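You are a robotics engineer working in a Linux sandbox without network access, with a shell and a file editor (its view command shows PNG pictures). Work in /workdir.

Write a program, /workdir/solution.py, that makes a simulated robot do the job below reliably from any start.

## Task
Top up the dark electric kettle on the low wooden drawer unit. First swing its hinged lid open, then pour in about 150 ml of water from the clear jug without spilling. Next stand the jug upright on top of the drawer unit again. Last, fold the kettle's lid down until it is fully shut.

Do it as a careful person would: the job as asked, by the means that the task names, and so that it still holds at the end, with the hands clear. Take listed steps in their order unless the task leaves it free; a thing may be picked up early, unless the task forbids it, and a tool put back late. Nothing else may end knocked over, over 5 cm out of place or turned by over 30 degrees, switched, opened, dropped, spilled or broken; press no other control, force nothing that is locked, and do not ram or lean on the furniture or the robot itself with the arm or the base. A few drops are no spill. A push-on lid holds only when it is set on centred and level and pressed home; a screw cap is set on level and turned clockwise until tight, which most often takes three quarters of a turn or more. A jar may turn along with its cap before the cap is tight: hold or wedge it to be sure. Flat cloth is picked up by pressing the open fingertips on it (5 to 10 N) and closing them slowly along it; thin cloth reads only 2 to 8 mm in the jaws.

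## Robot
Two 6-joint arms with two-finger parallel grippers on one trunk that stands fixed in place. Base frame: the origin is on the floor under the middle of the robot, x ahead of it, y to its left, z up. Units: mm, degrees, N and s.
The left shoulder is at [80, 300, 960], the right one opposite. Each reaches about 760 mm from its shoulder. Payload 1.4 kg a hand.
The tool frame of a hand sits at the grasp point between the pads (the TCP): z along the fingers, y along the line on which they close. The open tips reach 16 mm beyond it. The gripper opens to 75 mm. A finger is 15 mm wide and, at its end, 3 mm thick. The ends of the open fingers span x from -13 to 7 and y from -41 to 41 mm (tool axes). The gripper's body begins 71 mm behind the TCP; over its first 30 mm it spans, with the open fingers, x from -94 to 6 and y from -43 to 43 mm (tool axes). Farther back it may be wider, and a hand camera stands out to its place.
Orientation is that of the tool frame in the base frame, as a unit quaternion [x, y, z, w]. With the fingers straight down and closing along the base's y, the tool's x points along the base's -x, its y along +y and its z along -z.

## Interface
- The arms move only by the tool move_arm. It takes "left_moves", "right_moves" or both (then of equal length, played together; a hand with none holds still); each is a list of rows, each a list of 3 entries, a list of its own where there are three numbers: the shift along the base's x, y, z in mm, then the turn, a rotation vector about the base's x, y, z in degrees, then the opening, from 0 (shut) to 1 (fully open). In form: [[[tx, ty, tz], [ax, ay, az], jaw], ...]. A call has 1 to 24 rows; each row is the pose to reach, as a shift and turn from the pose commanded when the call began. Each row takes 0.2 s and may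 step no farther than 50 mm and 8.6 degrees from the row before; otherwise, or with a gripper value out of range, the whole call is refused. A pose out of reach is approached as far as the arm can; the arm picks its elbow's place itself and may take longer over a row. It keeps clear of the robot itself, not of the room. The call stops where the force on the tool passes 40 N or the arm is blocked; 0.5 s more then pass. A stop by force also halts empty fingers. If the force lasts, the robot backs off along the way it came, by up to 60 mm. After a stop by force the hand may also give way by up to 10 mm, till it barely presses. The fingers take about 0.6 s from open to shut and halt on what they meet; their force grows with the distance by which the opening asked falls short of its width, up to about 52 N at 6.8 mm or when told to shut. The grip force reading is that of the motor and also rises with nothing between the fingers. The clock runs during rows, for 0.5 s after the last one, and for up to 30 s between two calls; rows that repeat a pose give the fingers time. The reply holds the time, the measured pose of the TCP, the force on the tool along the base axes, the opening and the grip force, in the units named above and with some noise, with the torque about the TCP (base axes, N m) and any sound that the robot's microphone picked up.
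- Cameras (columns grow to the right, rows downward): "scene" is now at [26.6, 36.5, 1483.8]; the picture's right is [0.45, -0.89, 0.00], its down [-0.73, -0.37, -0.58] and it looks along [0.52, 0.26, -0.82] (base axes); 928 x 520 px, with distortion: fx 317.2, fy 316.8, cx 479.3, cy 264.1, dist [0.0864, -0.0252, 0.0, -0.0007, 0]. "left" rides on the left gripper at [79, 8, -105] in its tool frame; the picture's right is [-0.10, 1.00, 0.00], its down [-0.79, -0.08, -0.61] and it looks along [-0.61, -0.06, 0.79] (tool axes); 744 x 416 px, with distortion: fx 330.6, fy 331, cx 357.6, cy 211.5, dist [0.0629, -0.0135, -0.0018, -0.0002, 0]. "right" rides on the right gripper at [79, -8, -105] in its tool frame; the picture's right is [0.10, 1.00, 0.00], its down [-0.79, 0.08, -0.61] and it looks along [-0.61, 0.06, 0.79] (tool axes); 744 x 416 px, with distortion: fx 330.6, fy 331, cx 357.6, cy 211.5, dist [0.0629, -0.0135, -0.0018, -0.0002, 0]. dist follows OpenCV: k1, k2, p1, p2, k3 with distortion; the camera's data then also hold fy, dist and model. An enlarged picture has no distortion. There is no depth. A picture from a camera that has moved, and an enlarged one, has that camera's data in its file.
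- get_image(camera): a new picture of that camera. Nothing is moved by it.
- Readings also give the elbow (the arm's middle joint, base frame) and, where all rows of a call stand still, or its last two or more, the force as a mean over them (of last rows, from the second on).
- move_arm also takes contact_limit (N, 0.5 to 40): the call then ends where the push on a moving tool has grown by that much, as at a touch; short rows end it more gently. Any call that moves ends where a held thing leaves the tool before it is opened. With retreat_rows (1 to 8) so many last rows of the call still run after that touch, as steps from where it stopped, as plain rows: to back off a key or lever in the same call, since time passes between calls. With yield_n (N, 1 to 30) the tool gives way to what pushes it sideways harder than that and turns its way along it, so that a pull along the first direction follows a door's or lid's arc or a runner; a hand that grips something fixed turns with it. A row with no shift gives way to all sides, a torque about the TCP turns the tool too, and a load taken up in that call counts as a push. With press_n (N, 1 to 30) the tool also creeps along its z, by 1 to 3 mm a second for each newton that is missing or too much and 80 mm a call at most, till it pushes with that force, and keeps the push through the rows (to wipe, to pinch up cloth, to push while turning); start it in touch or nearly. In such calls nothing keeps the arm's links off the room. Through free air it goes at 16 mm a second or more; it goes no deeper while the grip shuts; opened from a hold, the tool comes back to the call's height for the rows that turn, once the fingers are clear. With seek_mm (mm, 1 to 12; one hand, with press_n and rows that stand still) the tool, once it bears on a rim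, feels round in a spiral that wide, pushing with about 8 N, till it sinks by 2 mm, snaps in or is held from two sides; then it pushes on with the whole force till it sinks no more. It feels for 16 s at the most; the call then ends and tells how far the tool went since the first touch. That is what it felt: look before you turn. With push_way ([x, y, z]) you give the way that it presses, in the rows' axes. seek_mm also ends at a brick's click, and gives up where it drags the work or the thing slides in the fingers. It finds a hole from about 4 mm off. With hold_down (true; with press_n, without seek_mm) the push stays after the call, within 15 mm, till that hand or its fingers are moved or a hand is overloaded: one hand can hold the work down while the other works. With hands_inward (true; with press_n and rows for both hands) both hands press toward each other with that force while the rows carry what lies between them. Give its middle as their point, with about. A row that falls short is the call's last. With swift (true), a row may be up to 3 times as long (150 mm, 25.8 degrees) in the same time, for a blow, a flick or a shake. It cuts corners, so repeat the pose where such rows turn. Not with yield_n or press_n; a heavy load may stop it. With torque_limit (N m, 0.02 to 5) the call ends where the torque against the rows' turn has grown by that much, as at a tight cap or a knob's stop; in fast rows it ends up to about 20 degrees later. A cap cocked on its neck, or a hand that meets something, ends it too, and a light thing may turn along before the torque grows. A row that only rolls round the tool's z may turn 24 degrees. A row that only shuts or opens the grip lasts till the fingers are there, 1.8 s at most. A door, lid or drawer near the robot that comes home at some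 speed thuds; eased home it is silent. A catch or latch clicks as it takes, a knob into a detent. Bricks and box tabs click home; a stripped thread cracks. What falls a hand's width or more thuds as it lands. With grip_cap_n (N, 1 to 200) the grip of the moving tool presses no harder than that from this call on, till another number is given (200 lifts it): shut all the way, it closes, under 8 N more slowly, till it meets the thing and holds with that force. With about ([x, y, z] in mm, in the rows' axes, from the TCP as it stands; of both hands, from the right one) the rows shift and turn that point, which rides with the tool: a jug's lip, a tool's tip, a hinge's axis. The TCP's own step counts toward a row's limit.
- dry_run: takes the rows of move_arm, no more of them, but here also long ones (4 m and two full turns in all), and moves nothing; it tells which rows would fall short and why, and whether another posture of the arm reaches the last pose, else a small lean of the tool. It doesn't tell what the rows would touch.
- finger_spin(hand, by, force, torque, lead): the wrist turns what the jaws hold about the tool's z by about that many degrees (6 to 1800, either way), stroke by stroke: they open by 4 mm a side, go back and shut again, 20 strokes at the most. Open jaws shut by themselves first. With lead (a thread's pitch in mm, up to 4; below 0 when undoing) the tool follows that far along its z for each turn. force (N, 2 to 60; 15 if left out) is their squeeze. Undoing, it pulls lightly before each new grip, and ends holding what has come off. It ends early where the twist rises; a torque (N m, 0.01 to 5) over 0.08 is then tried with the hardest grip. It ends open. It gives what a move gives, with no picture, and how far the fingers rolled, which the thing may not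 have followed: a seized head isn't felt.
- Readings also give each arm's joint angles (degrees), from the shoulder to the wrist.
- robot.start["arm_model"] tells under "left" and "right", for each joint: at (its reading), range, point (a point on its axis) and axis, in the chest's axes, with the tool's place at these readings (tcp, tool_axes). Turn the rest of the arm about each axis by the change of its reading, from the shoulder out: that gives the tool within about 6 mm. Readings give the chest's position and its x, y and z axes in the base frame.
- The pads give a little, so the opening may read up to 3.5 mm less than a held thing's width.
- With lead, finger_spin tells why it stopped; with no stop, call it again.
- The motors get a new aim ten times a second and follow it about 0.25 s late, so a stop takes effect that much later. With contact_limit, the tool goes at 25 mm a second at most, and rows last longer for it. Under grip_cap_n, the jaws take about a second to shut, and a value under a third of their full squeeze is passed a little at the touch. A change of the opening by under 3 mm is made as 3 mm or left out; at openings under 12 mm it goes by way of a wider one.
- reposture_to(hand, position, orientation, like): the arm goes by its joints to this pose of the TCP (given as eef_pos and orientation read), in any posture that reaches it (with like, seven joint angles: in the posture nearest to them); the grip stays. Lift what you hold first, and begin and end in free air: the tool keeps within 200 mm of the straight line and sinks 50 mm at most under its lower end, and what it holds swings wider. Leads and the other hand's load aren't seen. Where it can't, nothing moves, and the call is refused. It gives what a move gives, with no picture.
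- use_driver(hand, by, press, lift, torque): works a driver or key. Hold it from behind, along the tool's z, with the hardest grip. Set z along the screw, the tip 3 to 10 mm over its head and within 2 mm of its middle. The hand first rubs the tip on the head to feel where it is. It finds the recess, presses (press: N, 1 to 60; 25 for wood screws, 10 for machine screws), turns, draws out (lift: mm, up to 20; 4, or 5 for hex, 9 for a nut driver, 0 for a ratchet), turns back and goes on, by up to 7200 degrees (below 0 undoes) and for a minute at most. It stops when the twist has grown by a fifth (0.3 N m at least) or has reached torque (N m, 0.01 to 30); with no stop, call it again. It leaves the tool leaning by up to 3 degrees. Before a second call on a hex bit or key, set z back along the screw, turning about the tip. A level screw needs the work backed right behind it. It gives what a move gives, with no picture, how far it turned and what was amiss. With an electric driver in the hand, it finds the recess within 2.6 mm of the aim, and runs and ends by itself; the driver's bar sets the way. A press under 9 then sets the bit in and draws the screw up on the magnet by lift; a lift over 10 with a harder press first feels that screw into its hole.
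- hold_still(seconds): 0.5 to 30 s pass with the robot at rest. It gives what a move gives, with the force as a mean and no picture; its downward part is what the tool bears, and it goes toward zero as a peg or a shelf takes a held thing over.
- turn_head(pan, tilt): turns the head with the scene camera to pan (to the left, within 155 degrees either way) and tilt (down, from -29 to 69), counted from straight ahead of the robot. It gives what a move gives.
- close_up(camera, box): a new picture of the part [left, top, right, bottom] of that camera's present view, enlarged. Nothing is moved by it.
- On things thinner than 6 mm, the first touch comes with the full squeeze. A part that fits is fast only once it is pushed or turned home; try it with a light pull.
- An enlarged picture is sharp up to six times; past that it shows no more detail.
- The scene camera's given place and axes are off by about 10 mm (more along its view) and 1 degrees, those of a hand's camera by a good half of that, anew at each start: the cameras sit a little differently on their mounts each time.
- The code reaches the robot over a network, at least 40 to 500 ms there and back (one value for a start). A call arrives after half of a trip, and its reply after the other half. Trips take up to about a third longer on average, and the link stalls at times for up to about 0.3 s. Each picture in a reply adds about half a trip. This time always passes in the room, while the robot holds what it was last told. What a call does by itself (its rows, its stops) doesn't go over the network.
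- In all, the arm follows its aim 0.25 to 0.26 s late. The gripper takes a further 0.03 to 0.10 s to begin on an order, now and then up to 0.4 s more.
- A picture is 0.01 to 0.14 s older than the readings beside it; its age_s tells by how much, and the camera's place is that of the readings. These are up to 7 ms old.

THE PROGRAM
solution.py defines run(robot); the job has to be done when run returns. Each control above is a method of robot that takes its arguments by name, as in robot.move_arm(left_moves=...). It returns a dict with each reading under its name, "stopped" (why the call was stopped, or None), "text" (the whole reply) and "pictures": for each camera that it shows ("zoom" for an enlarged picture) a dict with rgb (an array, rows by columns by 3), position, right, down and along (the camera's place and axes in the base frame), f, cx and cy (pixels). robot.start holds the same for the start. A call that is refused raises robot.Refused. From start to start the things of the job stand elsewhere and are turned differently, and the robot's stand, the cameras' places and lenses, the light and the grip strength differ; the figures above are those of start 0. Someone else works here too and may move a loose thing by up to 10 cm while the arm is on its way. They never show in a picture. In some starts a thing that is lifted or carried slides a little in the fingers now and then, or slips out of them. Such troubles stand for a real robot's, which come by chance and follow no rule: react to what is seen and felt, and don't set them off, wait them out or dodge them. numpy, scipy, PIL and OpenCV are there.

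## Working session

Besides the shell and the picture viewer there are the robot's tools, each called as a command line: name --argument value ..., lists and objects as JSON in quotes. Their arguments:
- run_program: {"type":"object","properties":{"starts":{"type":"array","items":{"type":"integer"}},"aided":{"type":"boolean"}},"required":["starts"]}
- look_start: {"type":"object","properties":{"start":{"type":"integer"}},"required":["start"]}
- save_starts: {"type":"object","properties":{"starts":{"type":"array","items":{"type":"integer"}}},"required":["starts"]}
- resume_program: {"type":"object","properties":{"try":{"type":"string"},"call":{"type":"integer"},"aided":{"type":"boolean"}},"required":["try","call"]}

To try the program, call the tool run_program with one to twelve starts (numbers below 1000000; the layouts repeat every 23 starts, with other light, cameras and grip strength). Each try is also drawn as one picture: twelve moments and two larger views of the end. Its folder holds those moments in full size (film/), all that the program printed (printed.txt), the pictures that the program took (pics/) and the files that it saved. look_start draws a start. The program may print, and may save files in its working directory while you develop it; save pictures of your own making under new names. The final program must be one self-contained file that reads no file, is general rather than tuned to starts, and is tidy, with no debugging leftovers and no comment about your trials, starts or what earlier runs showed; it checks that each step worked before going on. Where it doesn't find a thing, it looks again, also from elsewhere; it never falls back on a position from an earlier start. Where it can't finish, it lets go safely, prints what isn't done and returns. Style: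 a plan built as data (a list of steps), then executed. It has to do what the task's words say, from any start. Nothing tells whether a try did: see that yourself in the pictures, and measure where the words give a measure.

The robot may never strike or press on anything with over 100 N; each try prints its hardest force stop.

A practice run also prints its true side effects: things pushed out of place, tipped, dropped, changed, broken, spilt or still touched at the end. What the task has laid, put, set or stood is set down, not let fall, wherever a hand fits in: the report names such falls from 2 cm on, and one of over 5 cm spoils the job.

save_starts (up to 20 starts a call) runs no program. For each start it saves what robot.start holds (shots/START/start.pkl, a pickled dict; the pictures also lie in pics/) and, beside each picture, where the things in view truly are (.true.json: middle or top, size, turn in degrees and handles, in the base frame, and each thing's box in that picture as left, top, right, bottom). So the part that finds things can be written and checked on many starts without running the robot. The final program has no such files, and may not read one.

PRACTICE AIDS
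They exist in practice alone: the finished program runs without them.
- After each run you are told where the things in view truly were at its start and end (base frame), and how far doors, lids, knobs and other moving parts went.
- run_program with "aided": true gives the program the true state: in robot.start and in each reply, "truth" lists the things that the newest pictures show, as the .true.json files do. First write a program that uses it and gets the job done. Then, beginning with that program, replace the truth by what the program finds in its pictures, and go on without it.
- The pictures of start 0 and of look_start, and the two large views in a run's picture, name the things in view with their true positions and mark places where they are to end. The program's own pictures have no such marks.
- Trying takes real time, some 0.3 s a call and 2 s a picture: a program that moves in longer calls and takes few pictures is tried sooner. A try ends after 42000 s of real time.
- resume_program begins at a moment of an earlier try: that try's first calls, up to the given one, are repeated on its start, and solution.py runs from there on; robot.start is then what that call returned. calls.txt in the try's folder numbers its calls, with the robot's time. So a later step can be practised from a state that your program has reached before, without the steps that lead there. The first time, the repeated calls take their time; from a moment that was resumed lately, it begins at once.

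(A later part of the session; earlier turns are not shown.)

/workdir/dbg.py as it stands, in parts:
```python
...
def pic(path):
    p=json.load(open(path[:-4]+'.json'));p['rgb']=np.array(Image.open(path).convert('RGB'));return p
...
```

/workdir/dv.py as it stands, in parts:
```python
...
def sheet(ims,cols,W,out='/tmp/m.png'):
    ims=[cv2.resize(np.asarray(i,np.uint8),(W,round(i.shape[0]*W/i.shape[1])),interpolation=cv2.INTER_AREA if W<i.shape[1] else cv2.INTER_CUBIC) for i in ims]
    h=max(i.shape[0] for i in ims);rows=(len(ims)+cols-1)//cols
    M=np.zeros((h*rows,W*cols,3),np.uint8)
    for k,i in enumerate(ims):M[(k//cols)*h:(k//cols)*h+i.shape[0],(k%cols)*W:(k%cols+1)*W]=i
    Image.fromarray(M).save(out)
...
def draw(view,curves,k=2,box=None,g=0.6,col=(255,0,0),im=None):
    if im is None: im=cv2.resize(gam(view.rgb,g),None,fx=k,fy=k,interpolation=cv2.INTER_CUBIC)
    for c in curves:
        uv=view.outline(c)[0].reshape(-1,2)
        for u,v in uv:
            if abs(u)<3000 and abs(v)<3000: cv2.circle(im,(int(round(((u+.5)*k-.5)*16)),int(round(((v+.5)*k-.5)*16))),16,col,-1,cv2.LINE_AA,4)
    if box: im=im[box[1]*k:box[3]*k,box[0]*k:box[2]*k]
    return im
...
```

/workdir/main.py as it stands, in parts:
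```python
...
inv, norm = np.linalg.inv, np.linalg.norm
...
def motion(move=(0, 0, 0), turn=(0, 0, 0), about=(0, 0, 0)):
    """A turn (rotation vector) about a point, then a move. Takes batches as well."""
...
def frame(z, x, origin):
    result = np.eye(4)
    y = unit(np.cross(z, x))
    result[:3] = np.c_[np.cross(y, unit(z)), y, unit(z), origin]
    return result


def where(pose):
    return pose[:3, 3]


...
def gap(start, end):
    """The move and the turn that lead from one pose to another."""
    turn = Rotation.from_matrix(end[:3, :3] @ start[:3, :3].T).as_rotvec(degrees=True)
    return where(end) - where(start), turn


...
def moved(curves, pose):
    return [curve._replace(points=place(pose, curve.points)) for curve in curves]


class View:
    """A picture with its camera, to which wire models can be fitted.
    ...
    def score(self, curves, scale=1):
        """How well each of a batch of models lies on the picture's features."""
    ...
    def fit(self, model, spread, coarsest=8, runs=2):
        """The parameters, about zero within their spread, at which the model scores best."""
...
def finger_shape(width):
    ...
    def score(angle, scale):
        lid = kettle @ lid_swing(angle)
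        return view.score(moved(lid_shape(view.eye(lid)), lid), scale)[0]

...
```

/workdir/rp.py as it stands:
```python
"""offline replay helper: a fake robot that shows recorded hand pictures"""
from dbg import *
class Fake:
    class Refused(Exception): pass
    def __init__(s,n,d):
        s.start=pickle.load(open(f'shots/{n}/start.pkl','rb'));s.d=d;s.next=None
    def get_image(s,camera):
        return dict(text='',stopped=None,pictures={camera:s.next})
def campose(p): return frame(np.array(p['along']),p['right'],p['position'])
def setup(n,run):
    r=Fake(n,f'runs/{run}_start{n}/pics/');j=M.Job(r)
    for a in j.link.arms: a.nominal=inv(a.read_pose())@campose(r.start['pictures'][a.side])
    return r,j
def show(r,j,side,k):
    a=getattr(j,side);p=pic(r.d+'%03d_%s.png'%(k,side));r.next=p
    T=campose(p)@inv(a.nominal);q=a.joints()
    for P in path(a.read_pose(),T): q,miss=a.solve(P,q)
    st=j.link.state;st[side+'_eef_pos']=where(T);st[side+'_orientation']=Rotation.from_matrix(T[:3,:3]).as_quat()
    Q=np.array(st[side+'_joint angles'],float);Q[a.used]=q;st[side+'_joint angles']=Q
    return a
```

View /tmp/m.png

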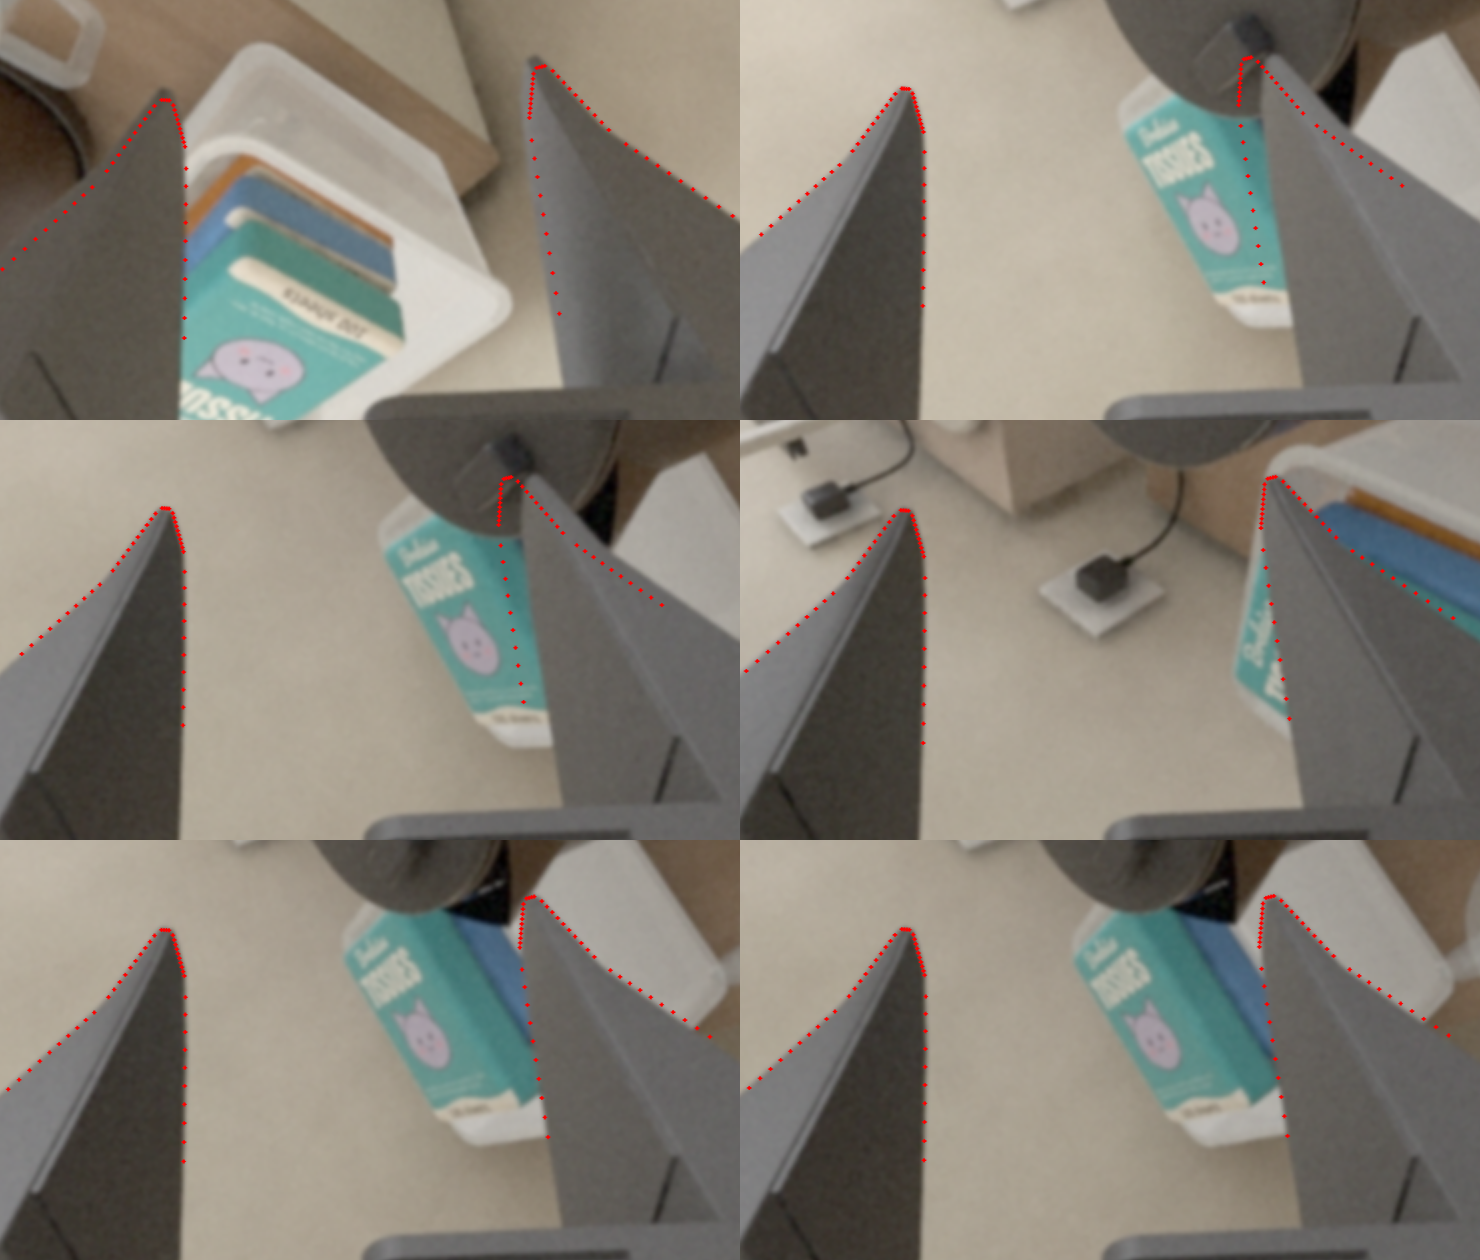

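```bash
cd /workdir; ls shots | tr '\n' ' '; cat > p5.py <<'E'
from rp import *
from multiprocessing import Pool
r0,j0=setup(122,'039')
def one(a):
    f,side=a
    v=View(pic(f));v.camera=getattr(j0,side).nominal.copy()
    curves=finger_shape(75.1)
    e,sc=v.fit(lambda p:moved(curves,motion(p)),np.full(3,6),runs=4)
    c=moved(curves,motion(e))
    return f,e,sc,v.score(c[:5])[0],v.score(c[5:])[0]
if __name__=='__main__':
    cv2.setNumThreads(1);W=[]
    for d in sorted(glob.glob('runs/03[5-9]_start*')):
        for side in('left','right'):
            fs=sorted(f for f in glob.glob(d+'/pics/*_%s.png'%side) if '000_' not in f)
            if fs: W.append((fs[0],side))
    R=Pool(2).map(one,W)
    for side in('left','right'):
        for f,e,sc,a,b in R:
            if side in f: print(f[5:8],f.split('/')[1][9:],e,'%.2f %.2f %.2f'%(sc,a,b),end=' | ')
        print('\n')
E
time python p5.py
```

```text
0 1 10 11 112 113 114 115 116 117 118 119 12 120 121 122 123 13 14 15 16 17 18 19 2 20 21 22 23 24 25 3 4 5 6 7 8 9 035 100 [-3.6  7.8 14.7] 0.54 0.35 0.74 | 035 101 [ 5.8 -1.4 -4.2] 0.53 0.30 0.76 | 035 102 [ -0.5  -0.8 -10.4] 0.50 0.23 0.77 | 035 103 [4.4 1.1 7.1] 0.52 0.31 0.73 | 035 104 [-6.4 -1.9  7.7] 0.44 0.16 0.72 | 035 105 [ 1.4  2.  -1.4] 0.57 0.39 0.76 | 035 106 [ 3.   4.7 -2.4] 0.48 0.25 0.72 | 035 107 [-3.  -1.  12.9] 0.58 0.42 0.74 | 035 108 [-6.2 -2.  -7.5] 0.54 0.29 0.80 | 035 109 [ 5.9 -3.3 -9.4] 0.53 0.30 0.75 | 035 110 [ 3.9 -2.3 -1.8] 0.55 0.36 0.74 | 035 111 [-7.4 -5.5 10.8] 0.47 0.19 0.74 | 036 103 [5.5 1.8 4.2] 0.53 0.26 0.79 | 036 110 [ 3.9 -2.3 -1.8] 0.56 0.39 0.73 | 036 111 [-4.5 -1.9 -5.4] 0.30 0.29 0.32 | 037 110 [ 3.6 -2.4 -1.3] 0.66 0.68 0.65 | 038 103 [5.1 1.7 5. ] 0.52 0.27 0.78 | 038 110 [ 3.9 -2.3 -1.8] 0.62 0.50 0.74 | 038 111 [-5.2 -2.5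 -2.2] 0.31 0.28 0.33 | 038 134 [ 6.2 -6.9 -3.6] 0.58 0.45 0.71 | 038 41 [ 0.9  3.8 10.1] 0.49 0.21 0.77 | 038 42 [-4.9 -1.2  2.4] 0.55 0.31 0.79 | 038 65 [-2.3 -1.7  1.2] 0.51 0.31 0.72 | 038 70 [-1.3  3.1  4.6] 0.49 0.24 0.74 | 038 76 [-7.  -4.1  6.7] 0.53 0.34 0.71 | 038 89 [ 3.7 -0.9  0.3] 0.62 0.52 0.72 | 039 112 [-2.7 -2.3  1.9] 0.50 0.26 0.75 | 039 113 [-4.3 -4.3  2.8] 0.49 0.23 0.76 | 039 114 [-0.5  9.5  3.6] 0.59 0.45 0.74 | 039 115 [11.2  0.2 -7. ] 0.46 0.17 0.75 | 039 116 [-2.4 -1.3  1.8] 0.46 0.15 0.77 | 039 117 [-5.4  0.7  3.7] 0.48 0.20 0.76 | 039 118 [-1.1  0.3  1.5] 0.54 0.32 0.77 | 039 119 [-1.2  5.2  7.3] 0.55 0.36 0.73 | 039 120 [ 0.5 -1.5 -2.8] 0.56 0.29 0.82 | 039 121 [ 1.6 -0.6 -1.7] 0.42 0.13 0.70 | 039 122 [ 3.1  0.3 15. ] 0.43 0.09 0.77 | 039 123 [ 0.  -4.8  1.1] 0.40 0.08 0.72 | 

035 100 [-4.6 -0.2 -2.4] 0.61 0.43 0.78 | 035 101 [ 0.3  3.2 -0.9] 0.49 0.25 0.73 | 035 102 [  6.4   4.5 -11.3] 0.37 0.13 0.61 | 035 103 [-6.6 -2.9 15.6] 0.45 0.26 0.64 | 035 104 [-13.1   0.    5. ] 0.72 0.65 0.78 | 035 105 [ -2.    4.2 -11. ] 0.66 0.60 0.72 | 035 106 [ 1.6 -4.2 -4.1] 0.67 0.54 0.81 | 035 107 [ 0.8  3.8 -7.7] 0.47 0.15 0.79 | 035 108 [ 0.8 -2.7 -2.4] 0.56 0.37 0.75 | 035 109 [-2.8  1.1 16.3] 0.43 0.10 0.75 | 035 110 [-1.1  0.3  1.1] 0.57 0.35 0.79 | 035 111 [-7.   1.5  1.6] 0.53 0.29 0.76 | 036 103 [-5.3 -2.4 13.4] 0.44 0.22 0.66 | 036 110 [-1.2  0.2  1.7] 0.58 0.36 0.79 | 036 111 [-7.1  1.4  2. ] 0.55 0.33 0.77 | 037 110 [ -2.8 -15.7   3.3] 0.34 0.71 -0.04 | 038 103 [-5.7 -2.5 14.2] 0.44 0.22 0.65 | 038 110 [-1.   0.3  1. ] 0.55 0.31 0.78 | 038 111 [-7.1  1.4  1.8] 0.51 0.26 0.77 | 038 134 [ 3.8 -5.5  0.5] 0.63 0.50 0.75 | 038 41 [-1.4  1.4  5.9] 0.54 0.33 0.76 | 038 42 [-7.1  6.1  1.5] 0.51 0.27 0.76 | 038 65 [ 1.9 -5.2 -3.7] 0.55 0.27 0.82 | 038 70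 [-10.    6.1   8.9] 0.66 0.48 0.83 | 038 76 [-0.1  0.5  1. ] 0.69 0.57 0.81 | 038 89 [ 3.5 -1.8 -1.2] 0.41 0.13 0.69 | 039 112 [  3.5  -3.9 -11.4] 0.44 0.06 0.81 | 039 113 [-6.7 -4.3  4.1] 0.67 0.54 0.80 | 039 114 [  8.2   1.9 -14.8] 0.42 0.16 0.69 | 039 115 [-6.7 -8.  25.2] 0.42 0.18 0.65 | 039 116 [  5.8   4.5 -11.3] 0.53 0.31 0.75 | 039 117 [-3.8  2.5 -6.3] 0.51 0.28 0.74 | 039 118 [ 6.8  6.  -5.3] 0.39 0.16 0.62 | 039 119 [-2.7 -0.2  8.3] 0.57 0.38 0.76 | 039 120 [-5.7 -1.1  4. ] 0.62 0.51 0.74 | 039 121 [ 5.5  2.  -4.6] 0.43 0.11 0.75 | 039 122 [ 7.2 -0.1 -2.8] 0.74 0.67 0.80 | 039 123 [ 0.2 -2.1 -2.6] 0.65 0.49 0.80 | 

real	0m11.244s
user	0m19.304s
sys	0m0.591s
```

```bash
cd /workdir; cat > p6.py <<'E'
from p5 import *
ims=[]
for n,side in ((123,'left'),(121,'left'),(116,'left'),(115,'left'),(112,'right'),(115,'right'),(121,'right'),(114,'right')):
    f=sorted(f for f in glob.glob(f'runs/039_start{n}/pics/*_{side}.png') if '000_' not in f)[0]
    _,e,*s=one((f,side));v=View(pic(f));v.camera=getattr(j0,side).nominal.copy()
    ims.append(draw(v,moved(finger_shape(75.1),motion(e)),2,(60,100,700,416)))
sheet(ims,2,900)
E
python p6.py
```

```text
(no output)
```

View /tmp/m.png

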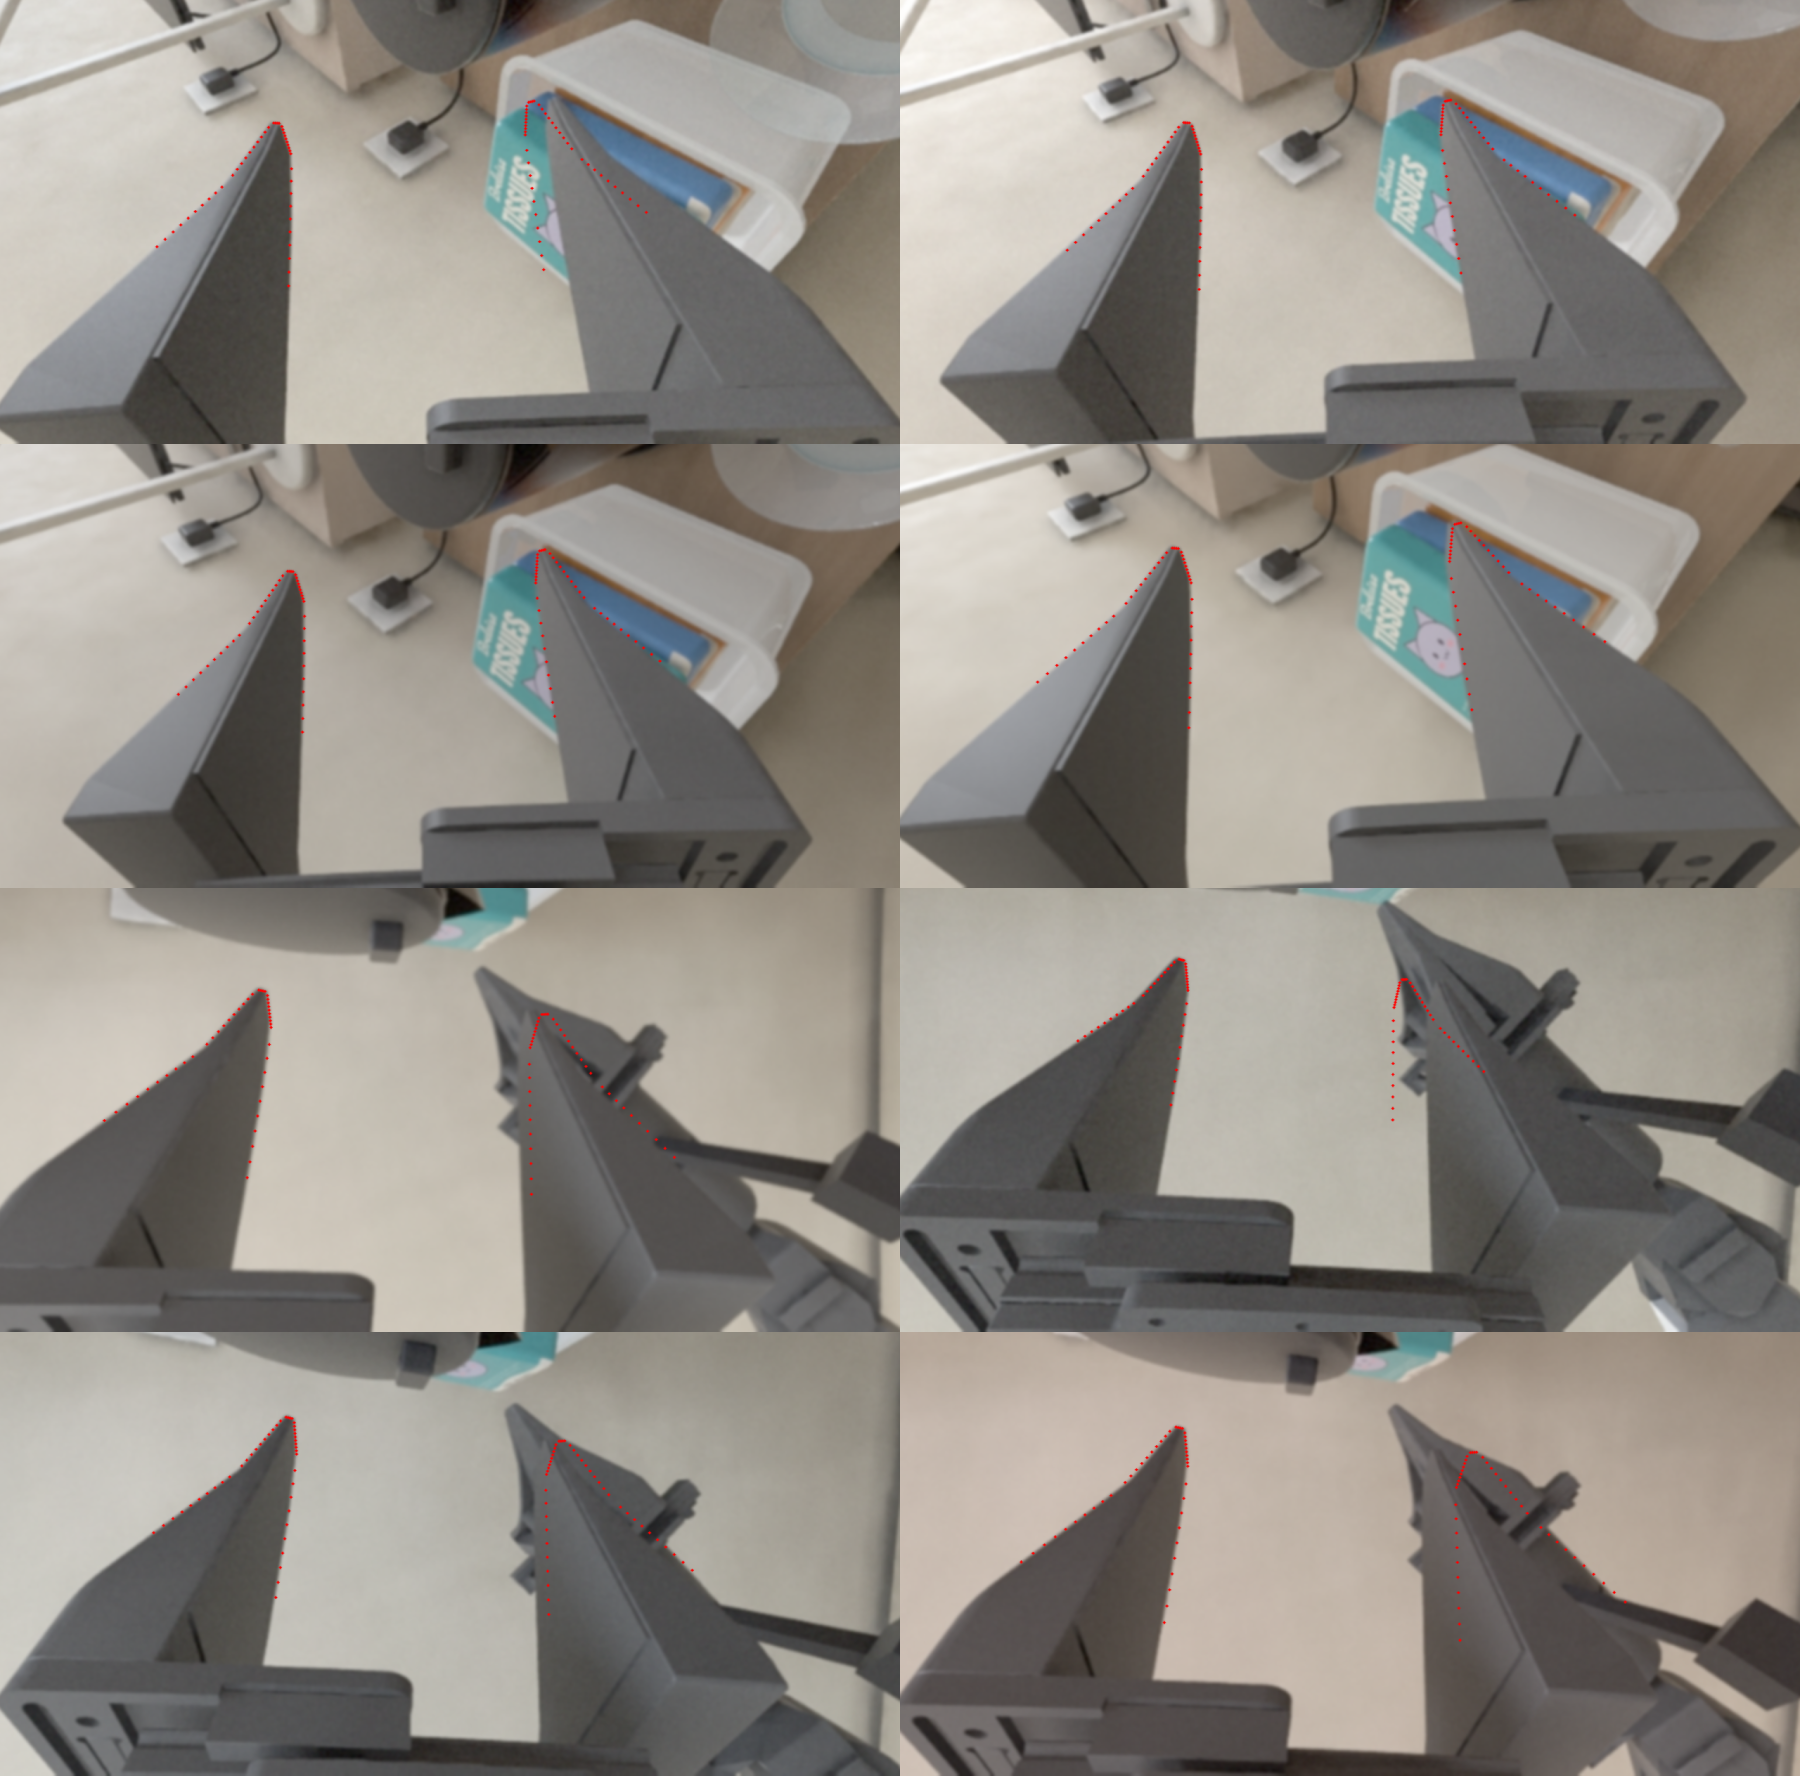

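```bash
cd /workdir; cat > p7.py <<'E'
from rp import *
from multiprocessing import Pool
r0,j0=setup(122,'039')
curves=finger_shape(75.1)
def cal(fs,side,grid):
    v=View(pic(fs[0]));v.camera=getattr(j0,side).nominal.copy()
    v.tone=np.max([View(pic(f)).tone for f in fs],0)
    if grid:
        ax=np.arange(-18,18,1.)
        A=frame(np.array([0,0,10])-where(v.camera),Y,np.zeros(3))[:3,:3]
        sh=np.array(list(product(ax,ax,np.arange(-30,30,2.5))))@A.T
        s0=sh[v.score(moved(curves,motion(sh)),2).argmax()]
        e,sc=v.fit(lambda p:moved(curves,motion(s0+p)),np.full(3,2),2);e=e+s0
    else: e,sc=v.fit(lambda p:moved(curves,motion(p)),np.full(3,6),runs=4)
    c=moved(curves,motion(e))
    return e,min(v.score(c[:5])[0],v.score(c[5:])[0])
def one(a):
    f,side=a;f0=f[:f.rindex('/')]+'/000_%s.png'%side
    return f,[cal([f0,f],side,1),cal([f0,f],side,0),cal([f0],side,1),cal([f],side,1),cal([f],side,0)]
if __name__=='__main__':
    cv2.setNumThreads(1);W=[]
    for d in sorted(glob.glob('runs/03[589]_start*')):
        for side in('left','right'):
            fs=sorted(f for f in glob.glob(d+'/pics/*_%s.png'%side) if '000_' not in f)
            if fs: W.append((fs[0],side))
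    R=Pool(2).map(one,W)
    for side in('left','right'):
        for f,o in R:
            if side in f: print(f[5:8],f.split('/')[1][9:],o[0][0],'%.2f'%o[0][1],*['  %.1f/%.2f'%(norm(e-o[0][0]),s) for e,s in o[1:]])
        print()
E
time python p7.py
```

```text
035 100 [-3.7  7.7 15.1] 0.65   0.1/0.64   0.4/0.61   0.4/0.35   0.4/0.35
035 101 [ 5.6 -1.5 -3.4] 0.57   0.0/0.57   0.5/0.55   0.8/0.30   0.8/0.30
035 102 [-0.9 -1.  -9.2] 0.55   0.0/0.55   0.0/0.53   1.4/0.23   1.3/0.23
035 103 [4.3 1.1 7.5] 0.54   0.2/0.52   0.1/0.63   2.6/0.26   0.4/0.31
035 104 [-6.3 -1.8  7.5] 0.63   0.5/0.63   0.6/0.59   0.3/0.16   0.3/0.16
035 105 [ 1.3  2.  -1. ] 0.69   0.0/0.69   0.2/0.64   0.4/0.38   0.4/0.39
035 106 [ 2.7  4.5 -1.5] 0.56   0.0/0.56   0.3/0.63   0.9/0.25   0.9/0.25
035 107 [-3.1 -1.1 13.3] 0.60   0.0/0.60   0.4/0.54   0.5/0.42   0.5/0.42
035 108 [-6.8 -2.3 -6.1] 0.69   0.2/0.69   0.0/0.70   1.7/0.29   1.6/0.29
035 109 [ 5.7 -3.4 -9.1] 0.57   0.0/0.57   0.2/0.53   0.4/0.30   0.3/0.30
035 110 [ 3.8 -2.4 -1.6] 0.60   0.0/0.60   0.1/0.53   0.3/0.36   0.3/0.36
035 111 [-7.4 -5.5 10.8] 0.37   0.0/0.37   1.5/0.33   0.1/0.19   0.1/0.19
038 103 [4.3 1.1 7.4] 0.51   0.1/0.51   0.2/0.63   3.1/0.26   2.5/0.27
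038 110 [ 3.8 -2.4 -1.5] 0.64   0.1/0.64   0.1/0.53   0.3/0.50   0.3/0.50
038 111 [-7.4 -5.5 10.8] 0.38   0.0/0.38   1.4/0.33   0.0/0.20   13.5/0.28
038 134 [ 6.2 -6.9 -3.5] 0.61   0.0/0.61   0.3/0.34   0.0/0.45   0.1/0.45
038 41 [ 0.7  3.7 10.2] 0.59   0.0/0.59   0.1/0.56   0.1/0.21   0.2/0.21
038 42 [-5.  -1.3  2.6] 0.66   0.0/0.66   0.1/0.67   0.3/0.30   0.3/0.31
038 65 [-2.5 -1.8  2.1] 0.51   0.0/0.51   0.9/0.44   1.1/0.31   1.0/0.31
038 70 [-1.6  3.   5.2] 0.68   0.0/0.68   0.5/0.63   0.3/0.23   0.8/0.24
038 76 [-7.3 -4.2  7.4] 0.46   0.0/0.46   1.6/0.29   0.7/0.35   0.7/0.34
038 89 [ 3.6 -0.9  0.6] 0.66   0.0/0.66   0.5/0.53   0.3/0.52   0.3/0.52
039 112 [-3.3 -2.6  3.3] 0.44   0.0/0.44   0.2/0.44   1.6/0.26   1.6/0.26
039 113 [-4.6 -4.4  3.5] 0.48   0.1/0.48   0.1/0.34   0.4/0.22   0.7/0.23
039 114 [-0.5  9.5  3.5] 0.71   0.0/0.71   0.1/0.62   0.1/0.44   0.1/0.45
039 115 [10.8 -0.2 -5.3] 0.61   0.0/0.61   0.2/0.60   2.5/0.17   1.8/0.17
039 116 [-2.7 -1.4  2.2] 0.65   0.0/0.65   0.2/0.64   0.5/0.15   0.5/0.15
039 117 [-5.9  0.4  5.1] 0.53   0.0/0.53   0.3/0.48   1.6/0.20   1.5/0.20
039 118 [-1.3  0.2  2.1] 0.45   0.0/0.45   0.8/0.38   0.6/0.32   0.6/0.32
039 119 [-1.1  5.2  7.3] 0.59   0.0/0.59   0.0/0.55   0.1/0.36   0.1/0.36
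039 120 [ 0.2 -1.6 -1.8] 0.48   0.0/0.48   1.3/0.41   1.1/0.29   1.0/0.29
039 121 [ 1.2 -0.8 -0.7] 0.47   0.0/0.47   0.5/0.39   1.3/0.14   1.1/0.13
039 122 [-5.3 -4.7 30.8] 0.21   27.9/0.24   32.6/0.29   18.5/0.09   18.5/0.09
039 123 [ 6.4 -0.6 -8.5] 0.45   0.1/0.46   0.1/0.60   1.5/0.19   12.2/0.08

035 100 [-4.9 -0.3 -1.4] 0.51   0.0/0.51   1.0/0.28   1.1/0.43   1.1/0.43
035 101 [0.1 3.1 0. ] 0.39   0.0/0.39   0.9/0.26   0.9/0.25   0.9/0.25
035 102 [-3.8  0.6  4.9] 0.30   0.3/0.31   0.3/0.24   4.3/0.11   19.5/0.13
035 103 [ 5.5  2.  -4.8] 0.28   13.8/0.16   13.1/0.12   24.4/0.26   24.2/0.26
035 104 [-13.3  -0.    5.7] 0.64   0.4/0.64   0.8/0.32   0.7/0.65   0.7/0.65
035 105 [ -2.2   4.2 -10.6] 0.52   0.1/0.53   0.1/0.29   0.4/0.60   0.4/0.60
035 106 [ 1.5 -4.3 -3.5] 0.48   0.0/0.48   1.0/0.24   0.6/0.54   0.6/0.54
035 107 [-5.2  1.6  2.2] 0.34   12.2/0.20   0.0/0.33   1.3/0.23   11.8/0.15
035 108 [ 0.8 -2.8 -2.1] 0.50   0.0/0.50   0.3/0.37   0.3/0.37   0.3/0.37
035 109 [3.8 3.6 4.7] 0.23   0.1/0.23   0.1/0.12   24.8/0.12   13.5/0.10
035 110 [-1.3  0.2  1.8] 0.51   0.0/0.51   0.7/0.38   0.6/0.35   0.7/0.35
035 111 [-7.2  1.4  2.2] 0.19   11.2/0.17   25.9/0.25   0.7/0.29   0.7/0.29
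038 103 [ 5.5  2.  -4.9] 0.28   12.9/0.15   13.0/0.12   22.6/0.22   22.6/0.22
038 110 [-1.3  0.2  1.8] 0.47   0.0/0.47   0.7/0.38   0.8/0.31   0.8/0.31
038 111 [-7.3  1.3  2.3] 0.19   14.2/0.18   26.0/0.25   0.6/0.26   0.6/0.26
038 134 [ 3.7 -5.5  0.9] 0.52   0.0/0.52   0.5/0.35   0.4/0.50   0.4/0.50
038 41 [-1.6  1.3  6.6] 0.49   0.0/0.49   1.0/0.30   0.7/0.33   0.7/0.33
038 42 [-7.   6.1  1.4] 0.38   0.0/0.38   16.3/0.18   0.1/0.27   0.1/0.27
038 65 [ 1.2 -5.7 -2. ] 0.26   0.1/0.27   26.0/0.23   1.9/0.27   1.9/0.27
038 70 [-10.2   6.    9.7] 0.27   19.9/0.22   0.4/0.26   0.8/0.48   0.8/0.48
038 76 [-0.2  0.5  1.6] 0.54   0.0/0.54   0.1/0.26   0.6/0.57   0.6/0.57
038 89 [ 10.8   1.5 -12.5] 0.32   0.0/0.32   0.4/0.21   1.1/0.35   13.8/0.13
039 112 [ 0.1 -5.6 -5.7] 0.26   0.0/0.26   0.0/0.24   22.1/0.20   6.9/0.06
039 113 [-6.9 -4.3  4.7] 0.66   0.0/0.66   0.3/0.29   0.6/0.54   0.6/0.54
039 114 [-2.  -2.5  1.7] 0.38   0.0/0.38   0.5/0.29   20.1/0.16   19.9/0.16
039 115 [ 5.3 -2.3  4. ] 0.34   0.0/0.34   0.6/0.25   25.3/0.18   25.0/0.18
039 116 [  5.4   4.3 -10.8] 0.19   0.2/0.19   8.0/0.09   0.7/0.31   0.7/0.31
039 117 [-3.3  2.7 -7.2] 0.26   0.0/0.26   0.8/0.20   0.5/0.26   1.1/0.28
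039 118 [-4.8  2.  14.3] 0.34   0.1/0.34   0.7/0.27   22.8/0.16   23.1/0.16
039 119 [-2.8 -0.2  8.7] 0.45   0.0/0.45   30.4/0.23   0.2/0.39   0.4/0.38
039 120 [-5.8 -1.2  4.4] 0.59   0.0/0.59   0.6/0.32   0.5/0.51   0.5/0.51
039 121 [1.8 0.4 1.6] 0.30   0.0/0.30   0.1/0.28   7.3/0.11   7.4/0.11
039 122 [ 7.1 -0.2 -2.5] 0.56   0.0/0.56   0.2/0.42   0.5/0.67   0.4/0.67
039 123 [ 0.1 -2.2 -2.1] 0.52   0.0/0.52   1.1/0.25   0.5/0.49   0.6/0.49

real	1m2.488s
user	1m38.280s
sys	0m12.701s
```

```bash
cd /workdir; cat > p8.py <<'E'
from p7 import *
for n in (0,1,112,113,115,121,123):
    r,j=setup(n,'039');print(n,[gap(getattr(j0,s).nominal,getattr(j,s).nominal) for s in('left','right')],r.start['left_width'],r.start['right_width'])
d='runs/039_start122/pics/';ims=[]
for k in (0,7,64):
    v=View(pic(d+'%03d_left.png'%k));v.camera=j0.left.nominal;c=moved(curves,motion([7.3,3,6.9]));print(v.focal,v.centre,v.score(c[:5]),v.score(c[5:]))
    ims.append(draw(v,c,3,(190,120,560,330)))
for n in (112,116,121):
    v=View(pic(f'runs/039_start{n}/pics/000_right.png'));ims.append(draw(v,[],1))
sheet(ims,2,900)
E
python p8.py
```

```text
0 [(array([-1.6, -0.1, -1.4]), array([ 0. ,  0.1, -0.1])), (array([-0.5, -0.5, -0.5]), array([-0.2,  0. , -0. ]))] 75.1 75.1
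1 [(array([-1.5,  0.1, -1.2]), array([0. , 0.1, 0.1])), (array([ 0. , -0.1, -0.5]), array([0. , 0.1, 0. ]))] 75.0 75.0
112 [(array([-1.7, -0.3, -1.5]), array([-0. , -0.1,  0. ])), (array([ 0.2, -0.2,  0. ]), array([-0. , -0.1,  0. ]))] 75.0 75.0
113 [(array([-1.7, -0. , -1.2]), array([ 0.1,  0.1, -0. ])), (array([-0.1, -0.1, -0.5]), array([-0., -0., -0.]))] 75.1 75.1
115 [(array([-1.7, -0.2, -1.6]), array([ 0. ,  0.1, -0.1])), (array([-0.4, -0.1, -0.4]), array([ 0.,  0., -0.]))] 75.0 75.0
121 [(array([-1.8, -0.4, -1.4]), array([-0. , -0. , -0.1])), (array([-0.1, -0.2, -0.2]), array([ 0. ,  0. , -0.2]))] 74.9 74.9
123 [(array([-1.8, -0.1, -1.6]), array([ 0.1,  0.1, -0. ])), (array([-0.1, -0.6, -0.3]), array([ 0. ,  0. , -0.1]))] 75.0 75.0
[330.6 331. ] [357.6 211.5] [0.2] [0.4]
[330.6 331. ] [357.6 211.5] [-0.1] [0.8]
[330.6 331. ] [357.6 211.5] [0.5] [0.8]
```

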